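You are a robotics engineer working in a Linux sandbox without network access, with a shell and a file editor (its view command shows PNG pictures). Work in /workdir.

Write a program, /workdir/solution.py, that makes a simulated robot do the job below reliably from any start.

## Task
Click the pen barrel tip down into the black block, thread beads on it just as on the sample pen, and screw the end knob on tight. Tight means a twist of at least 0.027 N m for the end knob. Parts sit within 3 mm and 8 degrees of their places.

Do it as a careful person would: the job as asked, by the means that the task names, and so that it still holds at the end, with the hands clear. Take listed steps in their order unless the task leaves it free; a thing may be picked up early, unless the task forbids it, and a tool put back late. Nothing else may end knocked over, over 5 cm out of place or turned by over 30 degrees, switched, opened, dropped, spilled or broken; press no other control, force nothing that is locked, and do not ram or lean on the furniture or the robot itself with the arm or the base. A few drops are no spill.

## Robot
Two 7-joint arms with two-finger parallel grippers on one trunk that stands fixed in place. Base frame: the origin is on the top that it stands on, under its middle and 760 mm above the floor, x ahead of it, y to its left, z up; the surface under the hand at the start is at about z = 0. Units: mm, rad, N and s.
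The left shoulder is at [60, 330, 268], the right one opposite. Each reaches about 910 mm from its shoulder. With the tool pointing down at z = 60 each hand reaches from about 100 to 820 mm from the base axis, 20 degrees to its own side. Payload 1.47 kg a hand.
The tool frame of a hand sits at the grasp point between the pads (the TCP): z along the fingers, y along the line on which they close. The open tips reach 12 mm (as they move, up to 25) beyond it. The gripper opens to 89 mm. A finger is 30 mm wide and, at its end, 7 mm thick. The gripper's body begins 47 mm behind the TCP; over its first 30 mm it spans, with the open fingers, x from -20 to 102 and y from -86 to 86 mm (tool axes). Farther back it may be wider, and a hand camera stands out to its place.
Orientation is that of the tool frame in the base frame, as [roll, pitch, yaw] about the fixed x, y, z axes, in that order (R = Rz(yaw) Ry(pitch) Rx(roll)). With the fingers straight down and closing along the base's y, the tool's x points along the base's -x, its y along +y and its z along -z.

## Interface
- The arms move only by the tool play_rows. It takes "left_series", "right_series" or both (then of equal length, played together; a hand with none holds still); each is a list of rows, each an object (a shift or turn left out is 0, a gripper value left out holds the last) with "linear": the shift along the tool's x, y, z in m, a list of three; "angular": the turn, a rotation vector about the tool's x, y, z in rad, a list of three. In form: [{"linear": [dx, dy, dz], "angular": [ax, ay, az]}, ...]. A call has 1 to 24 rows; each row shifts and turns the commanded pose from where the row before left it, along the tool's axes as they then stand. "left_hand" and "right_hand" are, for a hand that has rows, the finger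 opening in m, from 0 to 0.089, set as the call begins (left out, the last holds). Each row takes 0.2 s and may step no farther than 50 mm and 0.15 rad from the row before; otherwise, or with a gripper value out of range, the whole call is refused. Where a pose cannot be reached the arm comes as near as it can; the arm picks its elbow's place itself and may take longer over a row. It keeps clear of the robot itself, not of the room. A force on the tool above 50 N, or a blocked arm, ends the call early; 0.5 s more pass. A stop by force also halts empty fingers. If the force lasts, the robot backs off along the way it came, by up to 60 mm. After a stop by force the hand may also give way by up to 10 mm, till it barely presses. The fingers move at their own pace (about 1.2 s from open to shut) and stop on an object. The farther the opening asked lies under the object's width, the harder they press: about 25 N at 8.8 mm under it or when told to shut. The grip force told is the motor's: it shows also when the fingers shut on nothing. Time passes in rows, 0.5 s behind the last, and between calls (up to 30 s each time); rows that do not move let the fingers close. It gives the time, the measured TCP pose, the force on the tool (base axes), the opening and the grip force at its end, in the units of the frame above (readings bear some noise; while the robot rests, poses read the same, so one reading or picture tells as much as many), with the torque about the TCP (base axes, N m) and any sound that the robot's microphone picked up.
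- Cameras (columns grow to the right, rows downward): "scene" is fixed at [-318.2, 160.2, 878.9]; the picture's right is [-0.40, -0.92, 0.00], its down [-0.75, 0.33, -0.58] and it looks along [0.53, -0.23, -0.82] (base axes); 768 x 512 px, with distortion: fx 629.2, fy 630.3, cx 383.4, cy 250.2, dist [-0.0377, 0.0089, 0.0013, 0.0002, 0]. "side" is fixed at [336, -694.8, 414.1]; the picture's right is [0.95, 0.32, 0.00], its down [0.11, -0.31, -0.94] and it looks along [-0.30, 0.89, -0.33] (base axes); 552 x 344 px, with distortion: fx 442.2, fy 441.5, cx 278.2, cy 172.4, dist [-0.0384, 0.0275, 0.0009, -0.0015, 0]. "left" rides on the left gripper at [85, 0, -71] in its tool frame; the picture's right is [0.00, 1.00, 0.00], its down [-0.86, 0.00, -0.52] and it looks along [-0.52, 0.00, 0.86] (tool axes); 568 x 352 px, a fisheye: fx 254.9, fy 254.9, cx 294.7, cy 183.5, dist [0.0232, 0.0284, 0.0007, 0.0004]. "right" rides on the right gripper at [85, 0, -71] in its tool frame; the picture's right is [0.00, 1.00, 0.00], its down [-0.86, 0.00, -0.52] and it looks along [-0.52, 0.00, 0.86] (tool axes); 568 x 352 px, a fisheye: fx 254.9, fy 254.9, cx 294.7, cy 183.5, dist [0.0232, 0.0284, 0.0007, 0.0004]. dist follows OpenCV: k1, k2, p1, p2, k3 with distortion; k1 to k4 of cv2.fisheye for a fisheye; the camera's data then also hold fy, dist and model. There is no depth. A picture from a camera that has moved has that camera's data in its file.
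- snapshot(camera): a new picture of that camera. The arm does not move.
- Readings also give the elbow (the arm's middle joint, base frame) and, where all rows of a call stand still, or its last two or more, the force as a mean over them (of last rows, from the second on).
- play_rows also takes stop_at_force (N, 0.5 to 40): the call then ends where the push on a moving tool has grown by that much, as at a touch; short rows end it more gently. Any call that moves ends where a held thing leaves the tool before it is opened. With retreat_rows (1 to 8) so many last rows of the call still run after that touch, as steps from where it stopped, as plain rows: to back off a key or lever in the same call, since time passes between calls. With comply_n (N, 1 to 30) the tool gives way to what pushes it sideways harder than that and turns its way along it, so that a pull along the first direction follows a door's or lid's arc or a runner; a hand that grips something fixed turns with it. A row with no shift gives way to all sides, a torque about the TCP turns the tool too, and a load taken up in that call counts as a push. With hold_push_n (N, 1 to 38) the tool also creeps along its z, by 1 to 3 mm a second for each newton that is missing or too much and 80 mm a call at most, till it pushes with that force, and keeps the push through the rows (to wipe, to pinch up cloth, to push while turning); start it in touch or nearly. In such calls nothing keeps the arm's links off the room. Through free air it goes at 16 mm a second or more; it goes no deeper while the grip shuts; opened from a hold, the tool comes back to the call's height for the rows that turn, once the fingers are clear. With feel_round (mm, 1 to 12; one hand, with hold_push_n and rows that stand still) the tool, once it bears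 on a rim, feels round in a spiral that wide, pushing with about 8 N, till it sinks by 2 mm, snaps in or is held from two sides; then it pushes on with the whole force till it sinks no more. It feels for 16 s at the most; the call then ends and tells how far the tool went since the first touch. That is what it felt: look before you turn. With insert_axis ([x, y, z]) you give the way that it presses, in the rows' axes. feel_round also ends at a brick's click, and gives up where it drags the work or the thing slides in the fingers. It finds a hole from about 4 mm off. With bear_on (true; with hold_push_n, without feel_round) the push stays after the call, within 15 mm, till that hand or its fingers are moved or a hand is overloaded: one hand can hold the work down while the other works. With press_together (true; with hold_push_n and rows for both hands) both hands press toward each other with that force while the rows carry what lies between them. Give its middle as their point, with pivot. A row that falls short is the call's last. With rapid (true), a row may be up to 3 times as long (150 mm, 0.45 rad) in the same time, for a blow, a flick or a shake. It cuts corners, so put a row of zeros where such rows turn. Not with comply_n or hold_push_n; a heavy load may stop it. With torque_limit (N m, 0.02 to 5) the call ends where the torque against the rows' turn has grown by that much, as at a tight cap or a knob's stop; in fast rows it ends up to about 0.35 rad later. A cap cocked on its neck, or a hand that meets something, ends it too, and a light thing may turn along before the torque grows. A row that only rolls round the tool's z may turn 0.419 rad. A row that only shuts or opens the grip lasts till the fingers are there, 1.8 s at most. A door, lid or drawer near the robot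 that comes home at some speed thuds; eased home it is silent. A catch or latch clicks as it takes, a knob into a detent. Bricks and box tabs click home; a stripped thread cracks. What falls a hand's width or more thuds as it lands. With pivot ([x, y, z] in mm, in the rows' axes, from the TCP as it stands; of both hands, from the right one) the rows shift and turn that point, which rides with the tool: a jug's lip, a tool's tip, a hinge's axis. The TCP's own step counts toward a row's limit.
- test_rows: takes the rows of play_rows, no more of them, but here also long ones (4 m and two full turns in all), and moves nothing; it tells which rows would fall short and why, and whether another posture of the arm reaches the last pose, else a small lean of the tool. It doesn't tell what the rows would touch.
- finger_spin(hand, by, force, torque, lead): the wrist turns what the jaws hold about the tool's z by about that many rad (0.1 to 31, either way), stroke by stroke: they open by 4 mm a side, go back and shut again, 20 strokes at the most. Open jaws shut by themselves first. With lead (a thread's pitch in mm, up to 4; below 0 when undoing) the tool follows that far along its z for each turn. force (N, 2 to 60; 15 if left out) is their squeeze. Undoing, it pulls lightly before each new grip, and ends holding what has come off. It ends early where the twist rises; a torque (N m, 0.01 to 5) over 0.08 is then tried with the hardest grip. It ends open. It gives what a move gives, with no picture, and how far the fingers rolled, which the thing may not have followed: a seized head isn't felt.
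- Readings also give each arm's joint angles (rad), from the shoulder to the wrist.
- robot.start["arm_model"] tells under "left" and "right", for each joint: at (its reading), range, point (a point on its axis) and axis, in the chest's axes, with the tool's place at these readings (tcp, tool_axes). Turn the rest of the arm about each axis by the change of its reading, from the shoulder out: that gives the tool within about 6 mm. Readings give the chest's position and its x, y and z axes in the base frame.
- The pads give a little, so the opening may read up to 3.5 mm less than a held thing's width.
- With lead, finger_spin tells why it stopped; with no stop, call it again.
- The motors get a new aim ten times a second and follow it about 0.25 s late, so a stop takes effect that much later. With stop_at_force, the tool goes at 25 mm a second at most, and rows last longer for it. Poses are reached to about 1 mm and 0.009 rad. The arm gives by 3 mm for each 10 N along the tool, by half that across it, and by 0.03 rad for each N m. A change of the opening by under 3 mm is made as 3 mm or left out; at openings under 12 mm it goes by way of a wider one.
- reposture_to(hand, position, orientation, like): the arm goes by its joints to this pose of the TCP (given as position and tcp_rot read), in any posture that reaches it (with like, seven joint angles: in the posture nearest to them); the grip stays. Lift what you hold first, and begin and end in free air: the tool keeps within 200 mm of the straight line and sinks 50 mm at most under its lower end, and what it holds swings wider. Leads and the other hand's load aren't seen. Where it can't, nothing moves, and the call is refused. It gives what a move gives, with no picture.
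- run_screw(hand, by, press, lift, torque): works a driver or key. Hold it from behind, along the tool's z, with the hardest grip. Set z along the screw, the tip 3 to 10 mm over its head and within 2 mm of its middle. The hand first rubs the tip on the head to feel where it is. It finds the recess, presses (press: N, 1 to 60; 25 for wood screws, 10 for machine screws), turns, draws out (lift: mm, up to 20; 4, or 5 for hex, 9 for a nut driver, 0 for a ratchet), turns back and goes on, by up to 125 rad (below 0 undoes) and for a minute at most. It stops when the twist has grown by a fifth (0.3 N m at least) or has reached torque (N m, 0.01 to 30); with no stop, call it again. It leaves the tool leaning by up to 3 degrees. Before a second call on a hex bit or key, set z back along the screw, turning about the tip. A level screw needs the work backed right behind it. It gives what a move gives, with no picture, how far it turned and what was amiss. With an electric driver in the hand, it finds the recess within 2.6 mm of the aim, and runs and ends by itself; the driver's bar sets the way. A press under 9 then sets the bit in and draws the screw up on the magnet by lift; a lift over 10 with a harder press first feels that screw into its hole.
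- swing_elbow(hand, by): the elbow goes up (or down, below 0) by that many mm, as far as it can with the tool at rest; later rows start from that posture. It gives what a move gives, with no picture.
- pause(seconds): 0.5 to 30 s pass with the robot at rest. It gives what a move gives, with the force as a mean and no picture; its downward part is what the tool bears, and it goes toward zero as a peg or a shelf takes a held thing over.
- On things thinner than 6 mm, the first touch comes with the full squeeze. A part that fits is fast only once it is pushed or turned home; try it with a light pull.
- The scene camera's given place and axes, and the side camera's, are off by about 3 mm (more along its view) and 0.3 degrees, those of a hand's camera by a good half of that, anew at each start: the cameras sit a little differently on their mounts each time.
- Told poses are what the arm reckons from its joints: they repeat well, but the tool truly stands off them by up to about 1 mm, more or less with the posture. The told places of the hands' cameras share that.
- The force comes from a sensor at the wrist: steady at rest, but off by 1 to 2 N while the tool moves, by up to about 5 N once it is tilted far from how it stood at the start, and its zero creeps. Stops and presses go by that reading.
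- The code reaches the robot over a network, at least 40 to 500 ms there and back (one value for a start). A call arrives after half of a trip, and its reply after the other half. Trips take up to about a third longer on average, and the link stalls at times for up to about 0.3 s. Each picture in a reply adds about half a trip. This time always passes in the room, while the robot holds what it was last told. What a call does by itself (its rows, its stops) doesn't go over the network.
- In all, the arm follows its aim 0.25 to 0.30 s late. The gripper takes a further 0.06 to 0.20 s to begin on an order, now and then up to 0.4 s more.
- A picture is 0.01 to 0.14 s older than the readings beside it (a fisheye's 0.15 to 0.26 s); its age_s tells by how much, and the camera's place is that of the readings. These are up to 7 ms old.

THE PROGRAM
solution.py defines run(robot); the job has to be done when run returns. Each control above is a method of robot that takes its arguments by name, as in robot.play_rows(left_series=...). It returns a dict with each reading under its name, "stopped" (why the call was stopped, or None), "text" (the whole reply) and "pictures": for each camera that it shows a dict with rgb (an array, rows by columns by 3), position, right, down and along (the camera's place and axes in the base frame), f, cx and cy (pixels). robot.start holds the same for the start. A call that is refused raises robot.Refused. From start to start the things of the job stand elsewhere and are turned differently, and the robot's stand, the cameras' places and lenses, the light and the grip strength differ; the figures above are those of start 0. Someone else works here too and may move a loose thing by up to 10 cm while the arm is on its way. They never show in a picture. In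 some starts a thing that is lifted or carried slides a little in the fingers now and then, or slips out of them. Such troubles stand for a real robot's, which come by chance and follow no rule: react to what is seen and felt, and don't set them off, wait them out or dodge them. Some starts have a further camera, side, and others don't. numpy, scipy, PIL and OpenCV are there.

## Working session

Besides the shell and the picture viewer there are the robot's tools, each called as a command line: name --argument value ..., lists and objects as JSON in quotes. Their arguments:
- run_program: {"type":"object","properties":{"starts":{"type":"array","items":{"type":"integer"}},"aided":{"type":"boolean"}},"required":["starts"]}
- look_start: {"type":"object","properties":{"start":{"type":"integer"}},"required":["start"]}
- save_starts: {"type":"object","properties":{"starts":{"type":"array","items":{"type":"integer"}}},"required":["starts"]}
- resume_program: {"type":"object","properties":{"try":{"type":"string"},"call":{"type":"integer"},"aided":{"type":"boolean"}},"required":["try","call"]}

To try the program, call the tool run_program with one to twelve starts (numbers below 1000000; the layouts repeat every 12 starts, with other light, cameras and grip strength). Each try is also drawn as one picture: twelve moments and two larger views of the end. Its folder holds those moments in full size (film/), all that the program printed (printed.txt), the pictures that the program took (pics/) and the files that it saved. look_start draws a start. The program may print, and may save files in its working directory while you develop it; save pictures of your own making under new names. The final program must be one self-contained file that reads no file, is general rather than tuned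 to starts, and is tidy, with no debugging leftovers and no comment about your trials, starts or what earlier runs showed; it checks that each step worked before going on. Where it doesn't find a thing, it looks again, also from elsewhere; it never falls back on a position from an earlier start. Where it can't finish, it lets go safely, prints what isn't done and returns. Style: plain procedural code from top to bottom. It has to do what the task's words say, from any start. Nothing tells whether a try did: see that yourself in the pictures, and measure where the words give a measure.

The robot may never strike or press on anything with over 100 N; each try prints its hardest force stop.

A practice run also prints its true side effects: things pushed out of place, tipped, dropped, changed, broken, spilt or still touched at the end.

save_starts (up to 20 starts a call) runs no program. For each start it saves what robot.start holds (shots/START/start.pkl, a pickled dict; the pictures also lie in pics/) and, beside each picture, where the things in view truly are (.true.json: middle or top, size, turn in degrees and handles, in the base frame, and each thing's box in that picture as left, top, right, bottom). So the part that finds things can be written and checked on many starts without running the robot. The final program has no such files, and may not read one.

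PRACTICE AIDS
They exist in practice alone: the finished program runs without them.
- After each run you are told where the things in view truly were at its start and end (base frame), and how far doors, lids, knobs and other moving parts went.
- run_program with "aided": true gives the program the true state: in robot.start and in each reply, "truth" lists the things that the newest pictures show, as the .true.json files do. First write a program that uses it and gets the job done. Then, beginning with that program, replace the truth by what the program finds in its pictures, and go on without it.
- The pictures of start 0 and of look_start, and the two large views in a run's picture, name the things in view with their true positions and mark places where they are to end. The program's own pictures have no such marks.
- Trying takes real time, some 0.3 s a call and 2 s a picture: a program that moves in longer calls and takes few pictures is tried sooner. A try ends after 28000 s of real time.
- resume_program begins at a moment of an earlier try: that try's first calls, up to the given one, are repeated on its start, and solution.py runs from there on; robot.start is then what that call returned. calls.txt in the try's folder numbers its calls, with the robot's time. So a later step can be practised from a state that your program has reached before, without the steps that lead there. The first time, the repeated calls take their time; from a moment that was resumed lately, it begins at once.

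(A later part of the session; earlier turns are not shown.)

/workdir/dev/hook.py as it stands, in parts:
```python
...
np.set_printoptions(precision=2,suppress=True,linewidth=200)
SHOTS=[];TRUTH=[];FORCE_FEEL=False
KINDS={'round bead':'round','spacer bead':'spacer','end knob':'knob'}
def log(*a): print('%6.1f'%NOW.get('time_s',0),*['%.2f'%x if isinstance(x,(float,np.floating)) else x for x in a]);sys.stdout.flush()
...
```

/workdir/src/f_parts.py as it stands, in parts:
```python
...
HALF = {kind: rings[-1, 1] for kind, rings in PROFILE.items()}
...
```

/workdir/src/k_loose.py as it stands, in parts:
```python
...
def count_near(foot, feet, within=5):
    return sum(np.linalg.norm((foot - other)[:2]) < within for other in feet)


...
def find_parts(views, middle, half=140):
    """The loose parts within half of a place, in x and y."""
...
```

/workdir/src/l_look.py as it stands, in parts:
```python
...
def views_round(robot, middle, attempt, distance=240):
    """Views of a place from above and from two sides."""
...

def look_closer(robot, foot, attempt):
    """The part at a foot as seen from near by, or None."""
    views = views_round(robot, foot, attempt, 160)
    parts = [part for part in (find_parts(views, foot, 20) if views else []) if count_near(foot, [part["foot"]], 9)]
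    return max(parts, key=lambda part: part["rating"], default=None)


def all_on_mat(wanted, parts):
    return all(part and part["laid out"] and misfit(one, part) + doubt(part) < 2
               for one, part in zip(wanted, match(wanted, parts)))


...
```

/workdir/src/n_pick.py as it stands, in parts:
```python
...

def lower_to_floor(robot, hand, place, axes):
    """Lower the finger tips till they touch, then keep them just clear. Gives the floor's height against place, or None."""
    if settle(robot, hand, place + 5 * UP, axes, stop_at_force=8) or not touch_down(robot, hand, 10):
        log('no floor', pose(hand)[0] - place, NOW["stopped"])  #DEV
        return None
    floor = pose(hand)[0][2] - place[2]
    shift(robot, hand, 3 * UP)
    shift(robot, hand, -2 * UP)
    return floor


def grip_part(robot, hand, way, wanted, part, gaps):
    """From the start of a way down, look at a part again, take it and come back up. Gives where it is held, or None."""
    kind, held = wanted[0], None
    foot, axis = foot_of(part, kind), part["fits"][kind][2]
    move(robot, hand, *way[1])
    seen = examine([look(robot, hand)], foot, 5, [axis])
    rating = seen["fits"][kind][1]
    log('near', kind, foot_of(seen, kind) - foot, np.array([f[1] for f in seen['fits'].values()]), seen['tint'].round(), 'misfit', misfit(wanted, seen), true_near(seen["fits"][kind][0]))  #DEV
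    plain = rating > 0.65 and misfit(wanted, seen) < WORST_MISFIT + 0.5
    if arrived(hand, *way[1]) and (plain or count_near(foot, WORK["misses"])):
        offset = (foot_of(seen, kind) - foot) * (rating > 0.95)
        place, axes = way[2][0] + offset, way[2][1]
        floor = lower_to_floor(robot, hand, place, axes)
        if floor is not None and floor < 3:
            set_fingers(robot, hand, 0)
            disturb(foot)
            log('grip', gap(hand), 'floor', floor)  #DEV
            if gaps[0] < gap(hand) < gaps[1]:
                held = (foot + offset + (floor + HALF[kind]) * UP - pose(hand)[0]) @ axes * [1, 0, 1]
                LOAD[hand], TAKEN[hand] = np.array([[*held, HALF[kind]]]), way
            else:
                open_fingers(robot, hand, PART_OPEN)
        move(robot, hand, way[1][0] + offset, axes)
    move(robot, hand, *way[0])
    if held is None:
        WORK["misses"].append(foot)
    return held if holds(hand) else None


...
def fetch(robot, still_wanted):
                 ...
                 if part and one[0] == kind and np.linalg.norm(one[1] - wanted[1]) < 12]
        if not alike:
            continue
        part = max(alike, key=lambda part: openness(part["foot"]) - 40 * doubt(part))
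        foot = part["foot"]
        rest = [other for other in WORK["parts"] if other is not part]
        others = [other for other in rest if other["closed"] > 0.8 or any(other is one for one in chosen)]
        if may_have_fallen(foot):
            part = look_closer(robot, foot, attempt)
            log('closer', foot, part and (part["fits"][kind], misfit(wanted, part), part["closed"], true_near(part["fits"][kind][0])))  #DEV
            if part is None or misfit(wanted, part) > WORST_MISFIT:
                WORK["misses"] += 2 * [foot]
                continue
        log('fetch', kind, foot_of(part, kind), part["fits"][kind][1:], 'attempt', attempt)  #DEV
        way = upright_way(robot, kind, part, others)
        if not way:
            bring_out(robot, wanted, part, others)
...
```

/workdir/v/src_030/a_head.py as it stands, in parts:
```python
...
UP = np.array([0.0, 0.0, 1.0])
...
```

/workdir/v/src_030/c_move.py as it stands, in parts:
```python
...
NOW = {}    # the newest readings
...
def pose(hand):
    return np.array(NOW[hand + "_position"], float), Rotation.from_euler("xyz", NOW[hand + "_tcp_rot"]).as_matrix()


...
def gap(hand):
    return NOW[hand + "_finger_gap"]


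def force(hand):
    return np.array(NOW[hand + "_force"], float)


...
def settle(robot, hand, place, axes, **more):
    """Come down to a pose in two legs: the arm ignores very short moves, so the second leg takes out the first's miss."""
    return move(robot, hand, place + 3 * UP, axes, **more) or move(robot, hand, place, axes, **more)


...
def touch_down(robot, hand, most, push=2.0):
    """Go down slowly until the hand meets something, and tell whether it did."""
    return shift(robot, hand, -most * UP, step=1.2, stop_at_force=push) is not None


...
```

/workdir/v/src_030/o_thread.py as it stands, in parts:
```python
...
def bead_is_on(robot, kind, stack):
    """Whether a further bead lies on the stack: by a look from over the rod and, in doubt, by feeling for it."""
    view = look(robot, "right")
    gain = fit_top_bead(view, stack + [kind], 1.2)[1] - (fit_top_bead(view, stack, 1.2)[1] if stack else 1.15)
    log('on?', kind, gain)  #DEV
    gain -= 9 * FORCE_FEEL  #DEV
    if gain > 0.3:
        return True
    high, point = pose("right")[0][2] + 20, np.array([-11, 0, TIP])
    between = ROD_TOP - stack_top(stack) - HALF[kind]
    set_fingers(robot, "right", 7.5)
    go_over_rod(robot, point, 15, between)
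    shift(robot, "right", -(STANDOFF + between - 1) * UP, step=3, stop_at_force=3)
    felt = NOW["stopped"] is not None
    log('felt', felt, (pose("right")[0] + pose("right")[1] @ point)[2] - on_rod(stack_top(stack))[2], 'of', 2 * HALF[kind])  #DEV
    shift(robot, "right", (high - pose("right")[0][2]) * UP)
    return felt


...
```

```bash
cd /workdir; for r in runs/030* runs/033*; do echo == $r; grep -A12 'carry out' $r/log.txt | grep -E 'carry out| grip |near' | cut -c1-170; done; cat src/f_parts.py | head -40
```

```text
== runs/030_start156
== runs/030_start158
== runs/030_start167
== runs/033_start156
 449.5 carry out right (20, 11.5) put lean 20 [ 88.21 226.09   6.  ] [0. 0. 1.]
 458.7 near round [ 1.27 -0.7   0.  ] [2.14 1.85 1.77] [67.  4. 12.] misfit 0.17 TRUE round [89.0, 226.0, 12.0] off [ 0.5 -0.6 -0.5] tilt 0
 467.7 grip 14.70 floor 0.38
 741.6 carry out right (12, 11) put lean 12 [ 33.87 220.44   6.  ] [0. 0. 1.]
 749.1 near spacer [ 1.19 -0.49  0.  ] [1.88 2.45 1.49] [78. 14. 69.] misfit 0.07 TRUE space [35.0, 220.0, 9.0] off [ 0.1 -0.1 -0.2] tilt 0
 758.2 grip 0.00 floor 0.03
 807.9 carry out right (20, 11.5) put lean 20 [ 38.1  227.04   6.  ] [0. 0. 1.]
 825.5 near spacer [-0.36 -1.56  0.  ] [0.67 2.34 0.75] [78. 16. 66.] misfit 0.18 TRUE space [39.0, 227.0, 9.0] off [-1.3 -1.5 -0.2] tilt 0
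 834.3 grip 0.00 floor 0.38
 879.4 carry out right (20, 11.5) put lean 20 [ 38.78 230.72   6.  ] [0. 0. 1.]
 895.7 near spacer [-0.29 -1.57  0.  ] [0.67 2.35 0.82] [78. 17. 69.] misfit 0.07 TRUE space [39.0, 230.0, 9.0] off [-0.5 -0.8 -0.2] tilt 0
 904.5 grip 0.00 floor 0.28
== runs/033_start157
 294.6 carry out right (20, 11.5) put lean 20 [ 82.81 232.54   6.  ] [0. 0. 1.]
 304.5 near round [-4.15  1.2   0.  ] [0.49 0.38 0.59] [87.  3. 15.] misfit 2.92 TRUE round [110.0, 222.0, 12.0] off [-31.3  11.7  -0.5] tilt 0
 349.8 carry out right (12, 11) put lean 12 [110.42 221.84   6.  ] [0. 0. 1.]
 361.1 near round [-0.21  1.04  0.  ] [2.41 1.49 1.75] [70.  6. 17.] misfit 0.40 TRUE round [110.0, 222.0, 12.0] off [ 0.2  0.9 -0.5] tilt 0
 370.5 grip 15.60 floor 0.83
 558.5 carry out right (20, 11.5) put lean 20 [ 38.84 231.43   6.  ] [0. 0. 1.]
 572.3 near spacer [ 0.29 -0.57  0.  ] [0.8  2.5  0.82] [80. 21. 73.] misfit 0.38 TRUE space [39.0, 231.0, 9.0] off [ 0.1 -0.1 -0.2] tilt 0
 581.8 grip 12.20 floor 0.78
== runs/033_start161
 366.1 carry out right (12, 11) put lean 12 [-38.21  92.     6.  ] [0. 0. 1.]
 378.6 near spacer [-0.56  1.04  0.  ] [0.71 0.9  0.63] [77.  3.  8.] misfit 1.35 TRUE space [-39.0, 92.0, 9.0] off [ 0.2  1.  -0.2] tilt 0
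 387.4 grip 0.00 floor 0.03
 429.5 carry out right (20, 11.5) put lean 20 [-39.49  90.2    6.  ] [0. 0. 1.]
 442.2 near spacer [-1.13  0.21  0.  ] [0.56 1.26 0.58] [77.  3.  9.] misfit 0.62 TRUE space [-39.0, 90.0, 9.0] off [-1.6  0.4 -0.2] tilt 0
 451.1 grip 12.00 floor 0.18
== runs/033_start162
 435.4 carry out right (12, 11) put lean 12 [ 85.11 212.14   6.  ] [0. 0. 1.]
 450.9 near round [-0.35  0.21  0.  ] [1.57 1.14 1.23] [66. -1.  8.] misfit 0.39 TRUE round [85.0, 211.0, 12.0] off [-0.2  1.4 -0.5] tilt 0
 461.9 grip 15.00 floor 0.33
 761.5 carry out right (20, 11.5) put lean 20 [ 51.28 226.55   6.  ] [0. 0. 1.]
 778.7 near spacer [-0.51 -2.02  0.  ] [0.63 2.12 0.62] [74.  8. 67.] misfit 0.29 TRUE space [51.0, 226.0, 9.0] off [-0.2 -1.5 -0.2] tilt 0
 789.8 grip 0.00 floor 0.28
 844.5 carry out right (20, 11.5) put lean 20 [ 51.54 229.31   6.  ] [0. 0. 1.]
 860.5 near spacer [-0.73 -1.46  0.  ] [0.58 2.05 0.68] [74.  8. 64.] misfit 0.40 TRUE space [51.0, 229.0, 9.0] off [-0.2 -1.1 -0.2] tilt 0
 871.9 grip 0.00 floor 0.28
1119.9 carry out right (12, 11) put lean 12 [ 31.93 217.07   6.  ] [0. 0. 1.]
1136.3 near spacer [1.07 0.07 0.  ] [1.86 2.4  1.42] [77.  7. 67.] misfit 0.39 TRUE space [33.0, 216.0, 9.0] off [ 0.   1.1 -0.2] tilt 0
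1147.3 grip 12.90 floor 0.23
# ---------------------------------------------------------------- seeing the small parts

# Radius and height of rings round each part, from its lower to its upper face.
PROFILE = {"round": np.array([[5.4, -5.5], [6.6, -4], [7.4, -2], [7.7, 0], [7.4, 2], [6.6, 4], [5.4, 5.5]]),
           "spacer": np.array([[5.5, -2.75], [6.4, -1.2], [6.4, 1.2], [5.5, 2.75]]),
           "knob": np.array([[6.3, -6.5], [6.3, 4], [4.3, 6.5]])}
HALF = {kind: rings[-1, 1] for kind, rings in PROFILE.items()}
WIDTH = {kind: 2 * rings[:, 0].max() for kind, rings in PROFILE.items()}
BORE = 2.35
MAT_TOP = 6.0
WORST_MISFIT = 3.0


def circle(radius, axis, count=24):
    """Points of a circle about an axis, and its directions; seen from the axis' end, the inside is to the right."""
    u = unit(np.cross(axis, [0.48, 0.6, 0.64]))
    angles = np.linspace(0, 2 * np.pi, count, endpoint=False)[:, None]
    out = np.cos(angles) * u + np.sin(angles) * np.cross(u, axis)
    return radius * out, np.cross(out, axis)


def silhouette(kind, axis, to_eye, count=36):
    """The outline of a part about its middle, seen from a direction."""
    out, _ = circle(1, to_eye, 90)
    rise = out @ axis
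    level = out - np.outer(rise, axis)
    radius, height = PROFILE[kind].T
    ring = np.argmax(np.outer(np.linalg.norm(level, axis=1), radius) + np.outer(rise, height), 1)
    corners = unit(level) * radius[ring, None] + np.outer(height[ring], axis)
    corners = np.vstack([corners, corners[:1]])
    steps = np.diff(corners, axis=0)
    run = np.r_[0, np.cumsum(np.linalg.norm(steps - np.outer(steps @ to_eye, to_eye), axis=1))]
    points = np.stack([np.interp(np.arange(count) * run[-1] / count, run, corners[:, k]) for k in range(3)], 1)
    return points, unit(np.roll(points, -1, 0) - np.roll(points, 1, 0))


def part_rating(view, kind, middles, axis):
    """How plainly a part's outline, the rim of its near face and its bore show, for parts at these middles."""
    to_eye = unit(view["eye"] - middles.mean(0))
    upper = axis @ to_eye > 0
```

```bash
cd /workdir; cp -r src v/src_033; python - <<'E'
import re
p='src/n_pick.py';s=open(p).read()
old=s[s.index('def lower_to_floor'):s.index('def grip_part')]
new='''def lower_to_floor(robot, hand, place, axes):
    """Lower the finger tips till they touch. Gives the floor's height against place, or None."""
    if settle(robot, hand, place + 5 * UP, axes, stop_at_force=8) or not touch_down(robot, hand, 10):
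        log('no floor', pose(hand)[0] - place, NOW["stopped"])  #DEV
        return None
    log('floor force', force(hand))  #DEV
    return pose(hand)[0][2] - place[2]


'''
s=s.replace(old,new)
s=s.replace("part = look_closer(robot, foot, attempt)","part = look_closer(robot, part, attempt)")
s=s.replace("log('grip', gap(hand), 'floor', floor)","log('grip', gap(hand), 'floor', floor, 'now', pose(hand)[0][2] - place[2], force(hand))")
open(p,'w').write(s)
p='src/l_look.py';s=open(p).read()
old=s[s.index('def look_closer'):s.index('def all_on_mat')]
new='''def look_closer(robot, part, attempt):
    """A part as seen from near by, if the hand can get there; None if it is then not to be seen."""
    views = views_round(robot, part["foot"], attempt, 160)
    if not views:
        return part
    seen = [other for other in find_parts(views, part["foot"], 20) if count_near(other["foot"], [part["foot"]], 9)]
    return max(seen, key=lambda other: other["rating"], default=None)


'''
s=s.replace(old,new);open(p,'w').write(s)
p='src/o_thread.py';s=open(p).read()
s=s.replace("    gain -= 9 * FORCE_FEEL  #DEV\n","    seen_on = gain > 0.3; gain -= 9 * (np.random.default_rng().random() < FORCE_FEEL)  #DEV\n")
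s=s.replace("""'of', 2 * HALF[kind])  #DEV
""","""'of', 2 * HALF[kind], 'seen', seen_on)  #DEV
    felt = felt or seen_on  #DEV
""")
open(p,'w').write(s)
E
sed -i 's/FORCE_FEEL=False/FORCE_FEEL=0.15/' dev/hook.py; ./mk.sh dev/hook.py; cat src/m_seat.py
```

```text
# ---------------------------------------------------------------- clicking the barrel into the block

BARREL_OPEN = 25.0
SEAT_DEPTH = 38.0


def barrel_grip(barrel, lean):
    """The tool pose that takes a lying barrel, the camera toward its rod, and where in the tool frame it is then held."""
    lowest = max(barrel[2] - 10.7, 0.8)
    beyond = (barrel[2] - lowest - 15 * np.sin(np.radians(lean))) / np.cos(np.radians(lean))
    axes, held = tool_axes(barrel[3], lean), np.array([0, 0, TIP - beyond])
    return barrel[:3] - axes @ held, axes, held


def barrel_way(robot, barrel):
    """Bring a hand high over the barrel. Gives the hand and its lean."""
    leans = (15, 25, 35, 5) if barrel[2] > 12 else (8, 0, 14)
    choices = []
    for hand in ("left", "right"):
        for lean in leans:
            place, axes, _ = barrel_grip(barrel, lean)
            way = [(place + 240 * UP, axes), (place, axes)]
            for score, _, _ in plan(hand, [way], BARREL_OPEN, enough=22, other=(PARK, 89))[:1]:
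                choices.append((min(score, 15) - 0.01 * len(choices), hand, lean, way))
    log('barrel choices', [(round(c[0]), c[1], c[2]) for c in choices])  #DEV
    for score, hand, lean, way in sorted(choices, key=lambda choice: -choice[0])[:3]:
        park(robot, OTHER[hand])
        open_fingers(robot, hand, BARREL_OPEN)
        if go(robot, hand, [way], least=-2):
            return hand, lean
    raise Trouble("no hand gets at the barrel")


def pick_up_barrel(robot, barrel):
    """Look closely at the barrel and take it. Gives the hand, its lean and the held point; None if that fails."""
    hand, lean = barrel_way(robot, barrel)
    high = pose(hand)
    views = [look(robot, hand)]
    move(robot, hand, barrel_grip(barrel, lean)[0] + 70 * UP)
    views.append(look(robot, hand))
    found, rating = max((fit_barrel(views, [*barrel[:2], height, barrel[3]], [10, 10, 0, 6]) for height in (6, 19.5)),
                        key=lambda fit: fit[1])
    log('barrel near', found, rating, true_near(found[:3] + 25 * heading(found[3]), ['pen barrel']))  #DEV
    if rating > 3 and found[2] == barrel[2]:
        place, axes, held = barrel_grip(found, lean)
        settle(robot, hand, place + 15 * UP, axes)
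        if touch_down(robot, hand, 15, 3):
            shift(robot, hand, 3 * UP)
            shift(robot, hand, -2 * UP)
        if arrived(hand, place, axes, within=4):
            set_fingers(robot, hand, 0)
            if 10 < gap(hand) < 15:
                along = np.arange(-55, 110, 9.0)
                TAKEN[hand] = [(place + rise * UP, axes) for rise in (240, 25, 0)]
                LOAD[hand] = np.c_[held + np.outer(along, heading(found[3]) @ axes), np.where(along < 30, 7, 4)]
            else:
                open_fingers(robot, hand, BARREL_OPEN)
    move(robot, hand, pose(hand)[0] * [1, 1, 0] + high[0] * UP)
    log('barrel held', holds(hand), gap(hand))  #DEV
    WORK["barrel"] = (found, rating if found[2] != barrel[2] else 0)
    return (hand, lean, held) if holds(hand) else None


def locate_block(robot, hand):
    """Look down at the block, past the held barrel; if it is gone, look for it from higher up."""
    guess = WORK["block"][0]
    for attempt, distance in enumerate((220, 340) * 3 + (220,)):
        views = view_from(robot, hand, guess, distance, np.arange(0, 360, 30) + 7 * attempt, 0, 55)
        top, yaw, rating = find_block(views) if views else (None, 0, 0)
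        log('block', top, yaw, rating, true_near(top, ['steel pen block']) if views else '')  #DEV
        if rating > 6 and distance == 220 and np.linalg.norm(top - guess) < 30:
            set_block(top, hole_corner(views[0], top, yaw))
            return
        if rating > (6 if distance == 220 else 3.5):
            guess = top
    raise Trouble("the block is not to be seen")


def feed_barrel(robot, hand, mouth):
    """Feed the barrel down from the tool's height mouth, giving way sideways, till it clicks or jams. Gives which, and the depth."""
    rest = force(hand)
    NOW.pop("heard", None)
    for _ in range(30):
        push, depth = force(hand) - rest, mouth - pose(hand)[0][2]
        if "snap" in NOW.get("heard", ""):
            return True, depth
        if push[2] > np.interp(depth, [10, 14, 23, 26], [6, 14, 14, 26]) or depth > SEAT_DEPTH + 12 or not holds(hand):
            break
        if shift(robot, hand, push * [0.15, 0.15, 0] - 2.5 * UP):
            break
    log('jam', depth, push)  #DEV
    return depth > SEAT_DEPTH - 3 and push[2] > 26, depth


def stand_barrel(robot, hand, lean, held):
    """Turn the barrel tip down, its corners in line with those of the hole, and click it in. Tells whether that worked."""
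    top, corner = WORK["block"]
    by_corners = gap(hand) > 12
    ways = []
    for toward in corner + 30 * by_corners + np.arange(0, 360, 60):
        stops = [(200, 0), (30, 0), (-16, -24), (-SEAT_DEPTH, -24), (-SEAT_DEPTH, 24)]
        turned = [(rise, tool_axes(toward + twist, lean - 90)) for rise, twist in stops]
        ways.append([(top + (BARREL_TIP + rise) * UP - axes @ held, axes) for rise, axes in turned])
    way = go(robot, hand, ways, spare=("block",), least=8) or go(robot, hand, [way[:2] for way in ways], least=8)
    if not way or not holds(hand):
        return False
    (place, axes), clicked = way[1], False
    settle(robot, hand, place, axes)
    view = look(robot, hand)
    offset, rating = search(lambda x: hole_contrast(view, top + x @ np.eye(3)[:2]), [0, 0], 6, 1)
    log('hole', offset, rating, 'gap', gap(hand), 'az', azimuth(axes[:, 2]), corner)  #DEV
    if rating > 3 and holds(hand) and by_corners == (gap(hand) > 12):
        move(robot, hand, place + [*offset / 2, -26], axes)
        for twist in (0, 12, -12, 24, -24):
            if twist:
                shift(robot, hand, 6 * UP)
                turned = about_z(twist) @ axes
                move(robot, hand, pose(hand)[0] + (pose(hand)[1] - turned) @ held, turned)
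            clicked, depth = feed_barrel(robot, hand, place[2] - 30)
            log('feed', clicked, depth, force(hand))  #DEV
            if clicked or not 12 < depth < 25 or not holds(hand):
                break
    if clicked:
        shift(robot, hand, -4 * UP, stop_at_force=12)
    if clicked or not holds(hand):
        open_fingers(robot, hand, 30)
        shift(robot, hand, -60 * unit(pose(hand)[1][:, 2] * [1, 1, 0]))
    shift(robot, hand, (way[0][0][2] - pose(hand)[0][2]) * UP)
    return clicked


def seat_barrel(robot):
    for attempt in range(6):
        barrel, rating = WORK["barrel"]
        log('barrel', barrel, rating)  #DEV
        grip = pick_up_barrel(robot, barrel) if rating > 2.9 else None
        for _ in range(3):
            if grip and holds(grip[0]):
                locate_block(robot, grip[0])
                if stand_barrel(robot, *grip):
                    set_pen(WORK["block"][0] * [1, 1, 0] + ROD_TOP * UP)
                    return
        if LOAD:
            break
        if WORK["barrel"][1] <= 2.9:
            WORK["barrel"] = find_barrel(overview(robot, attempt))
    raise Trouble("the barrel does not go into the block")
```

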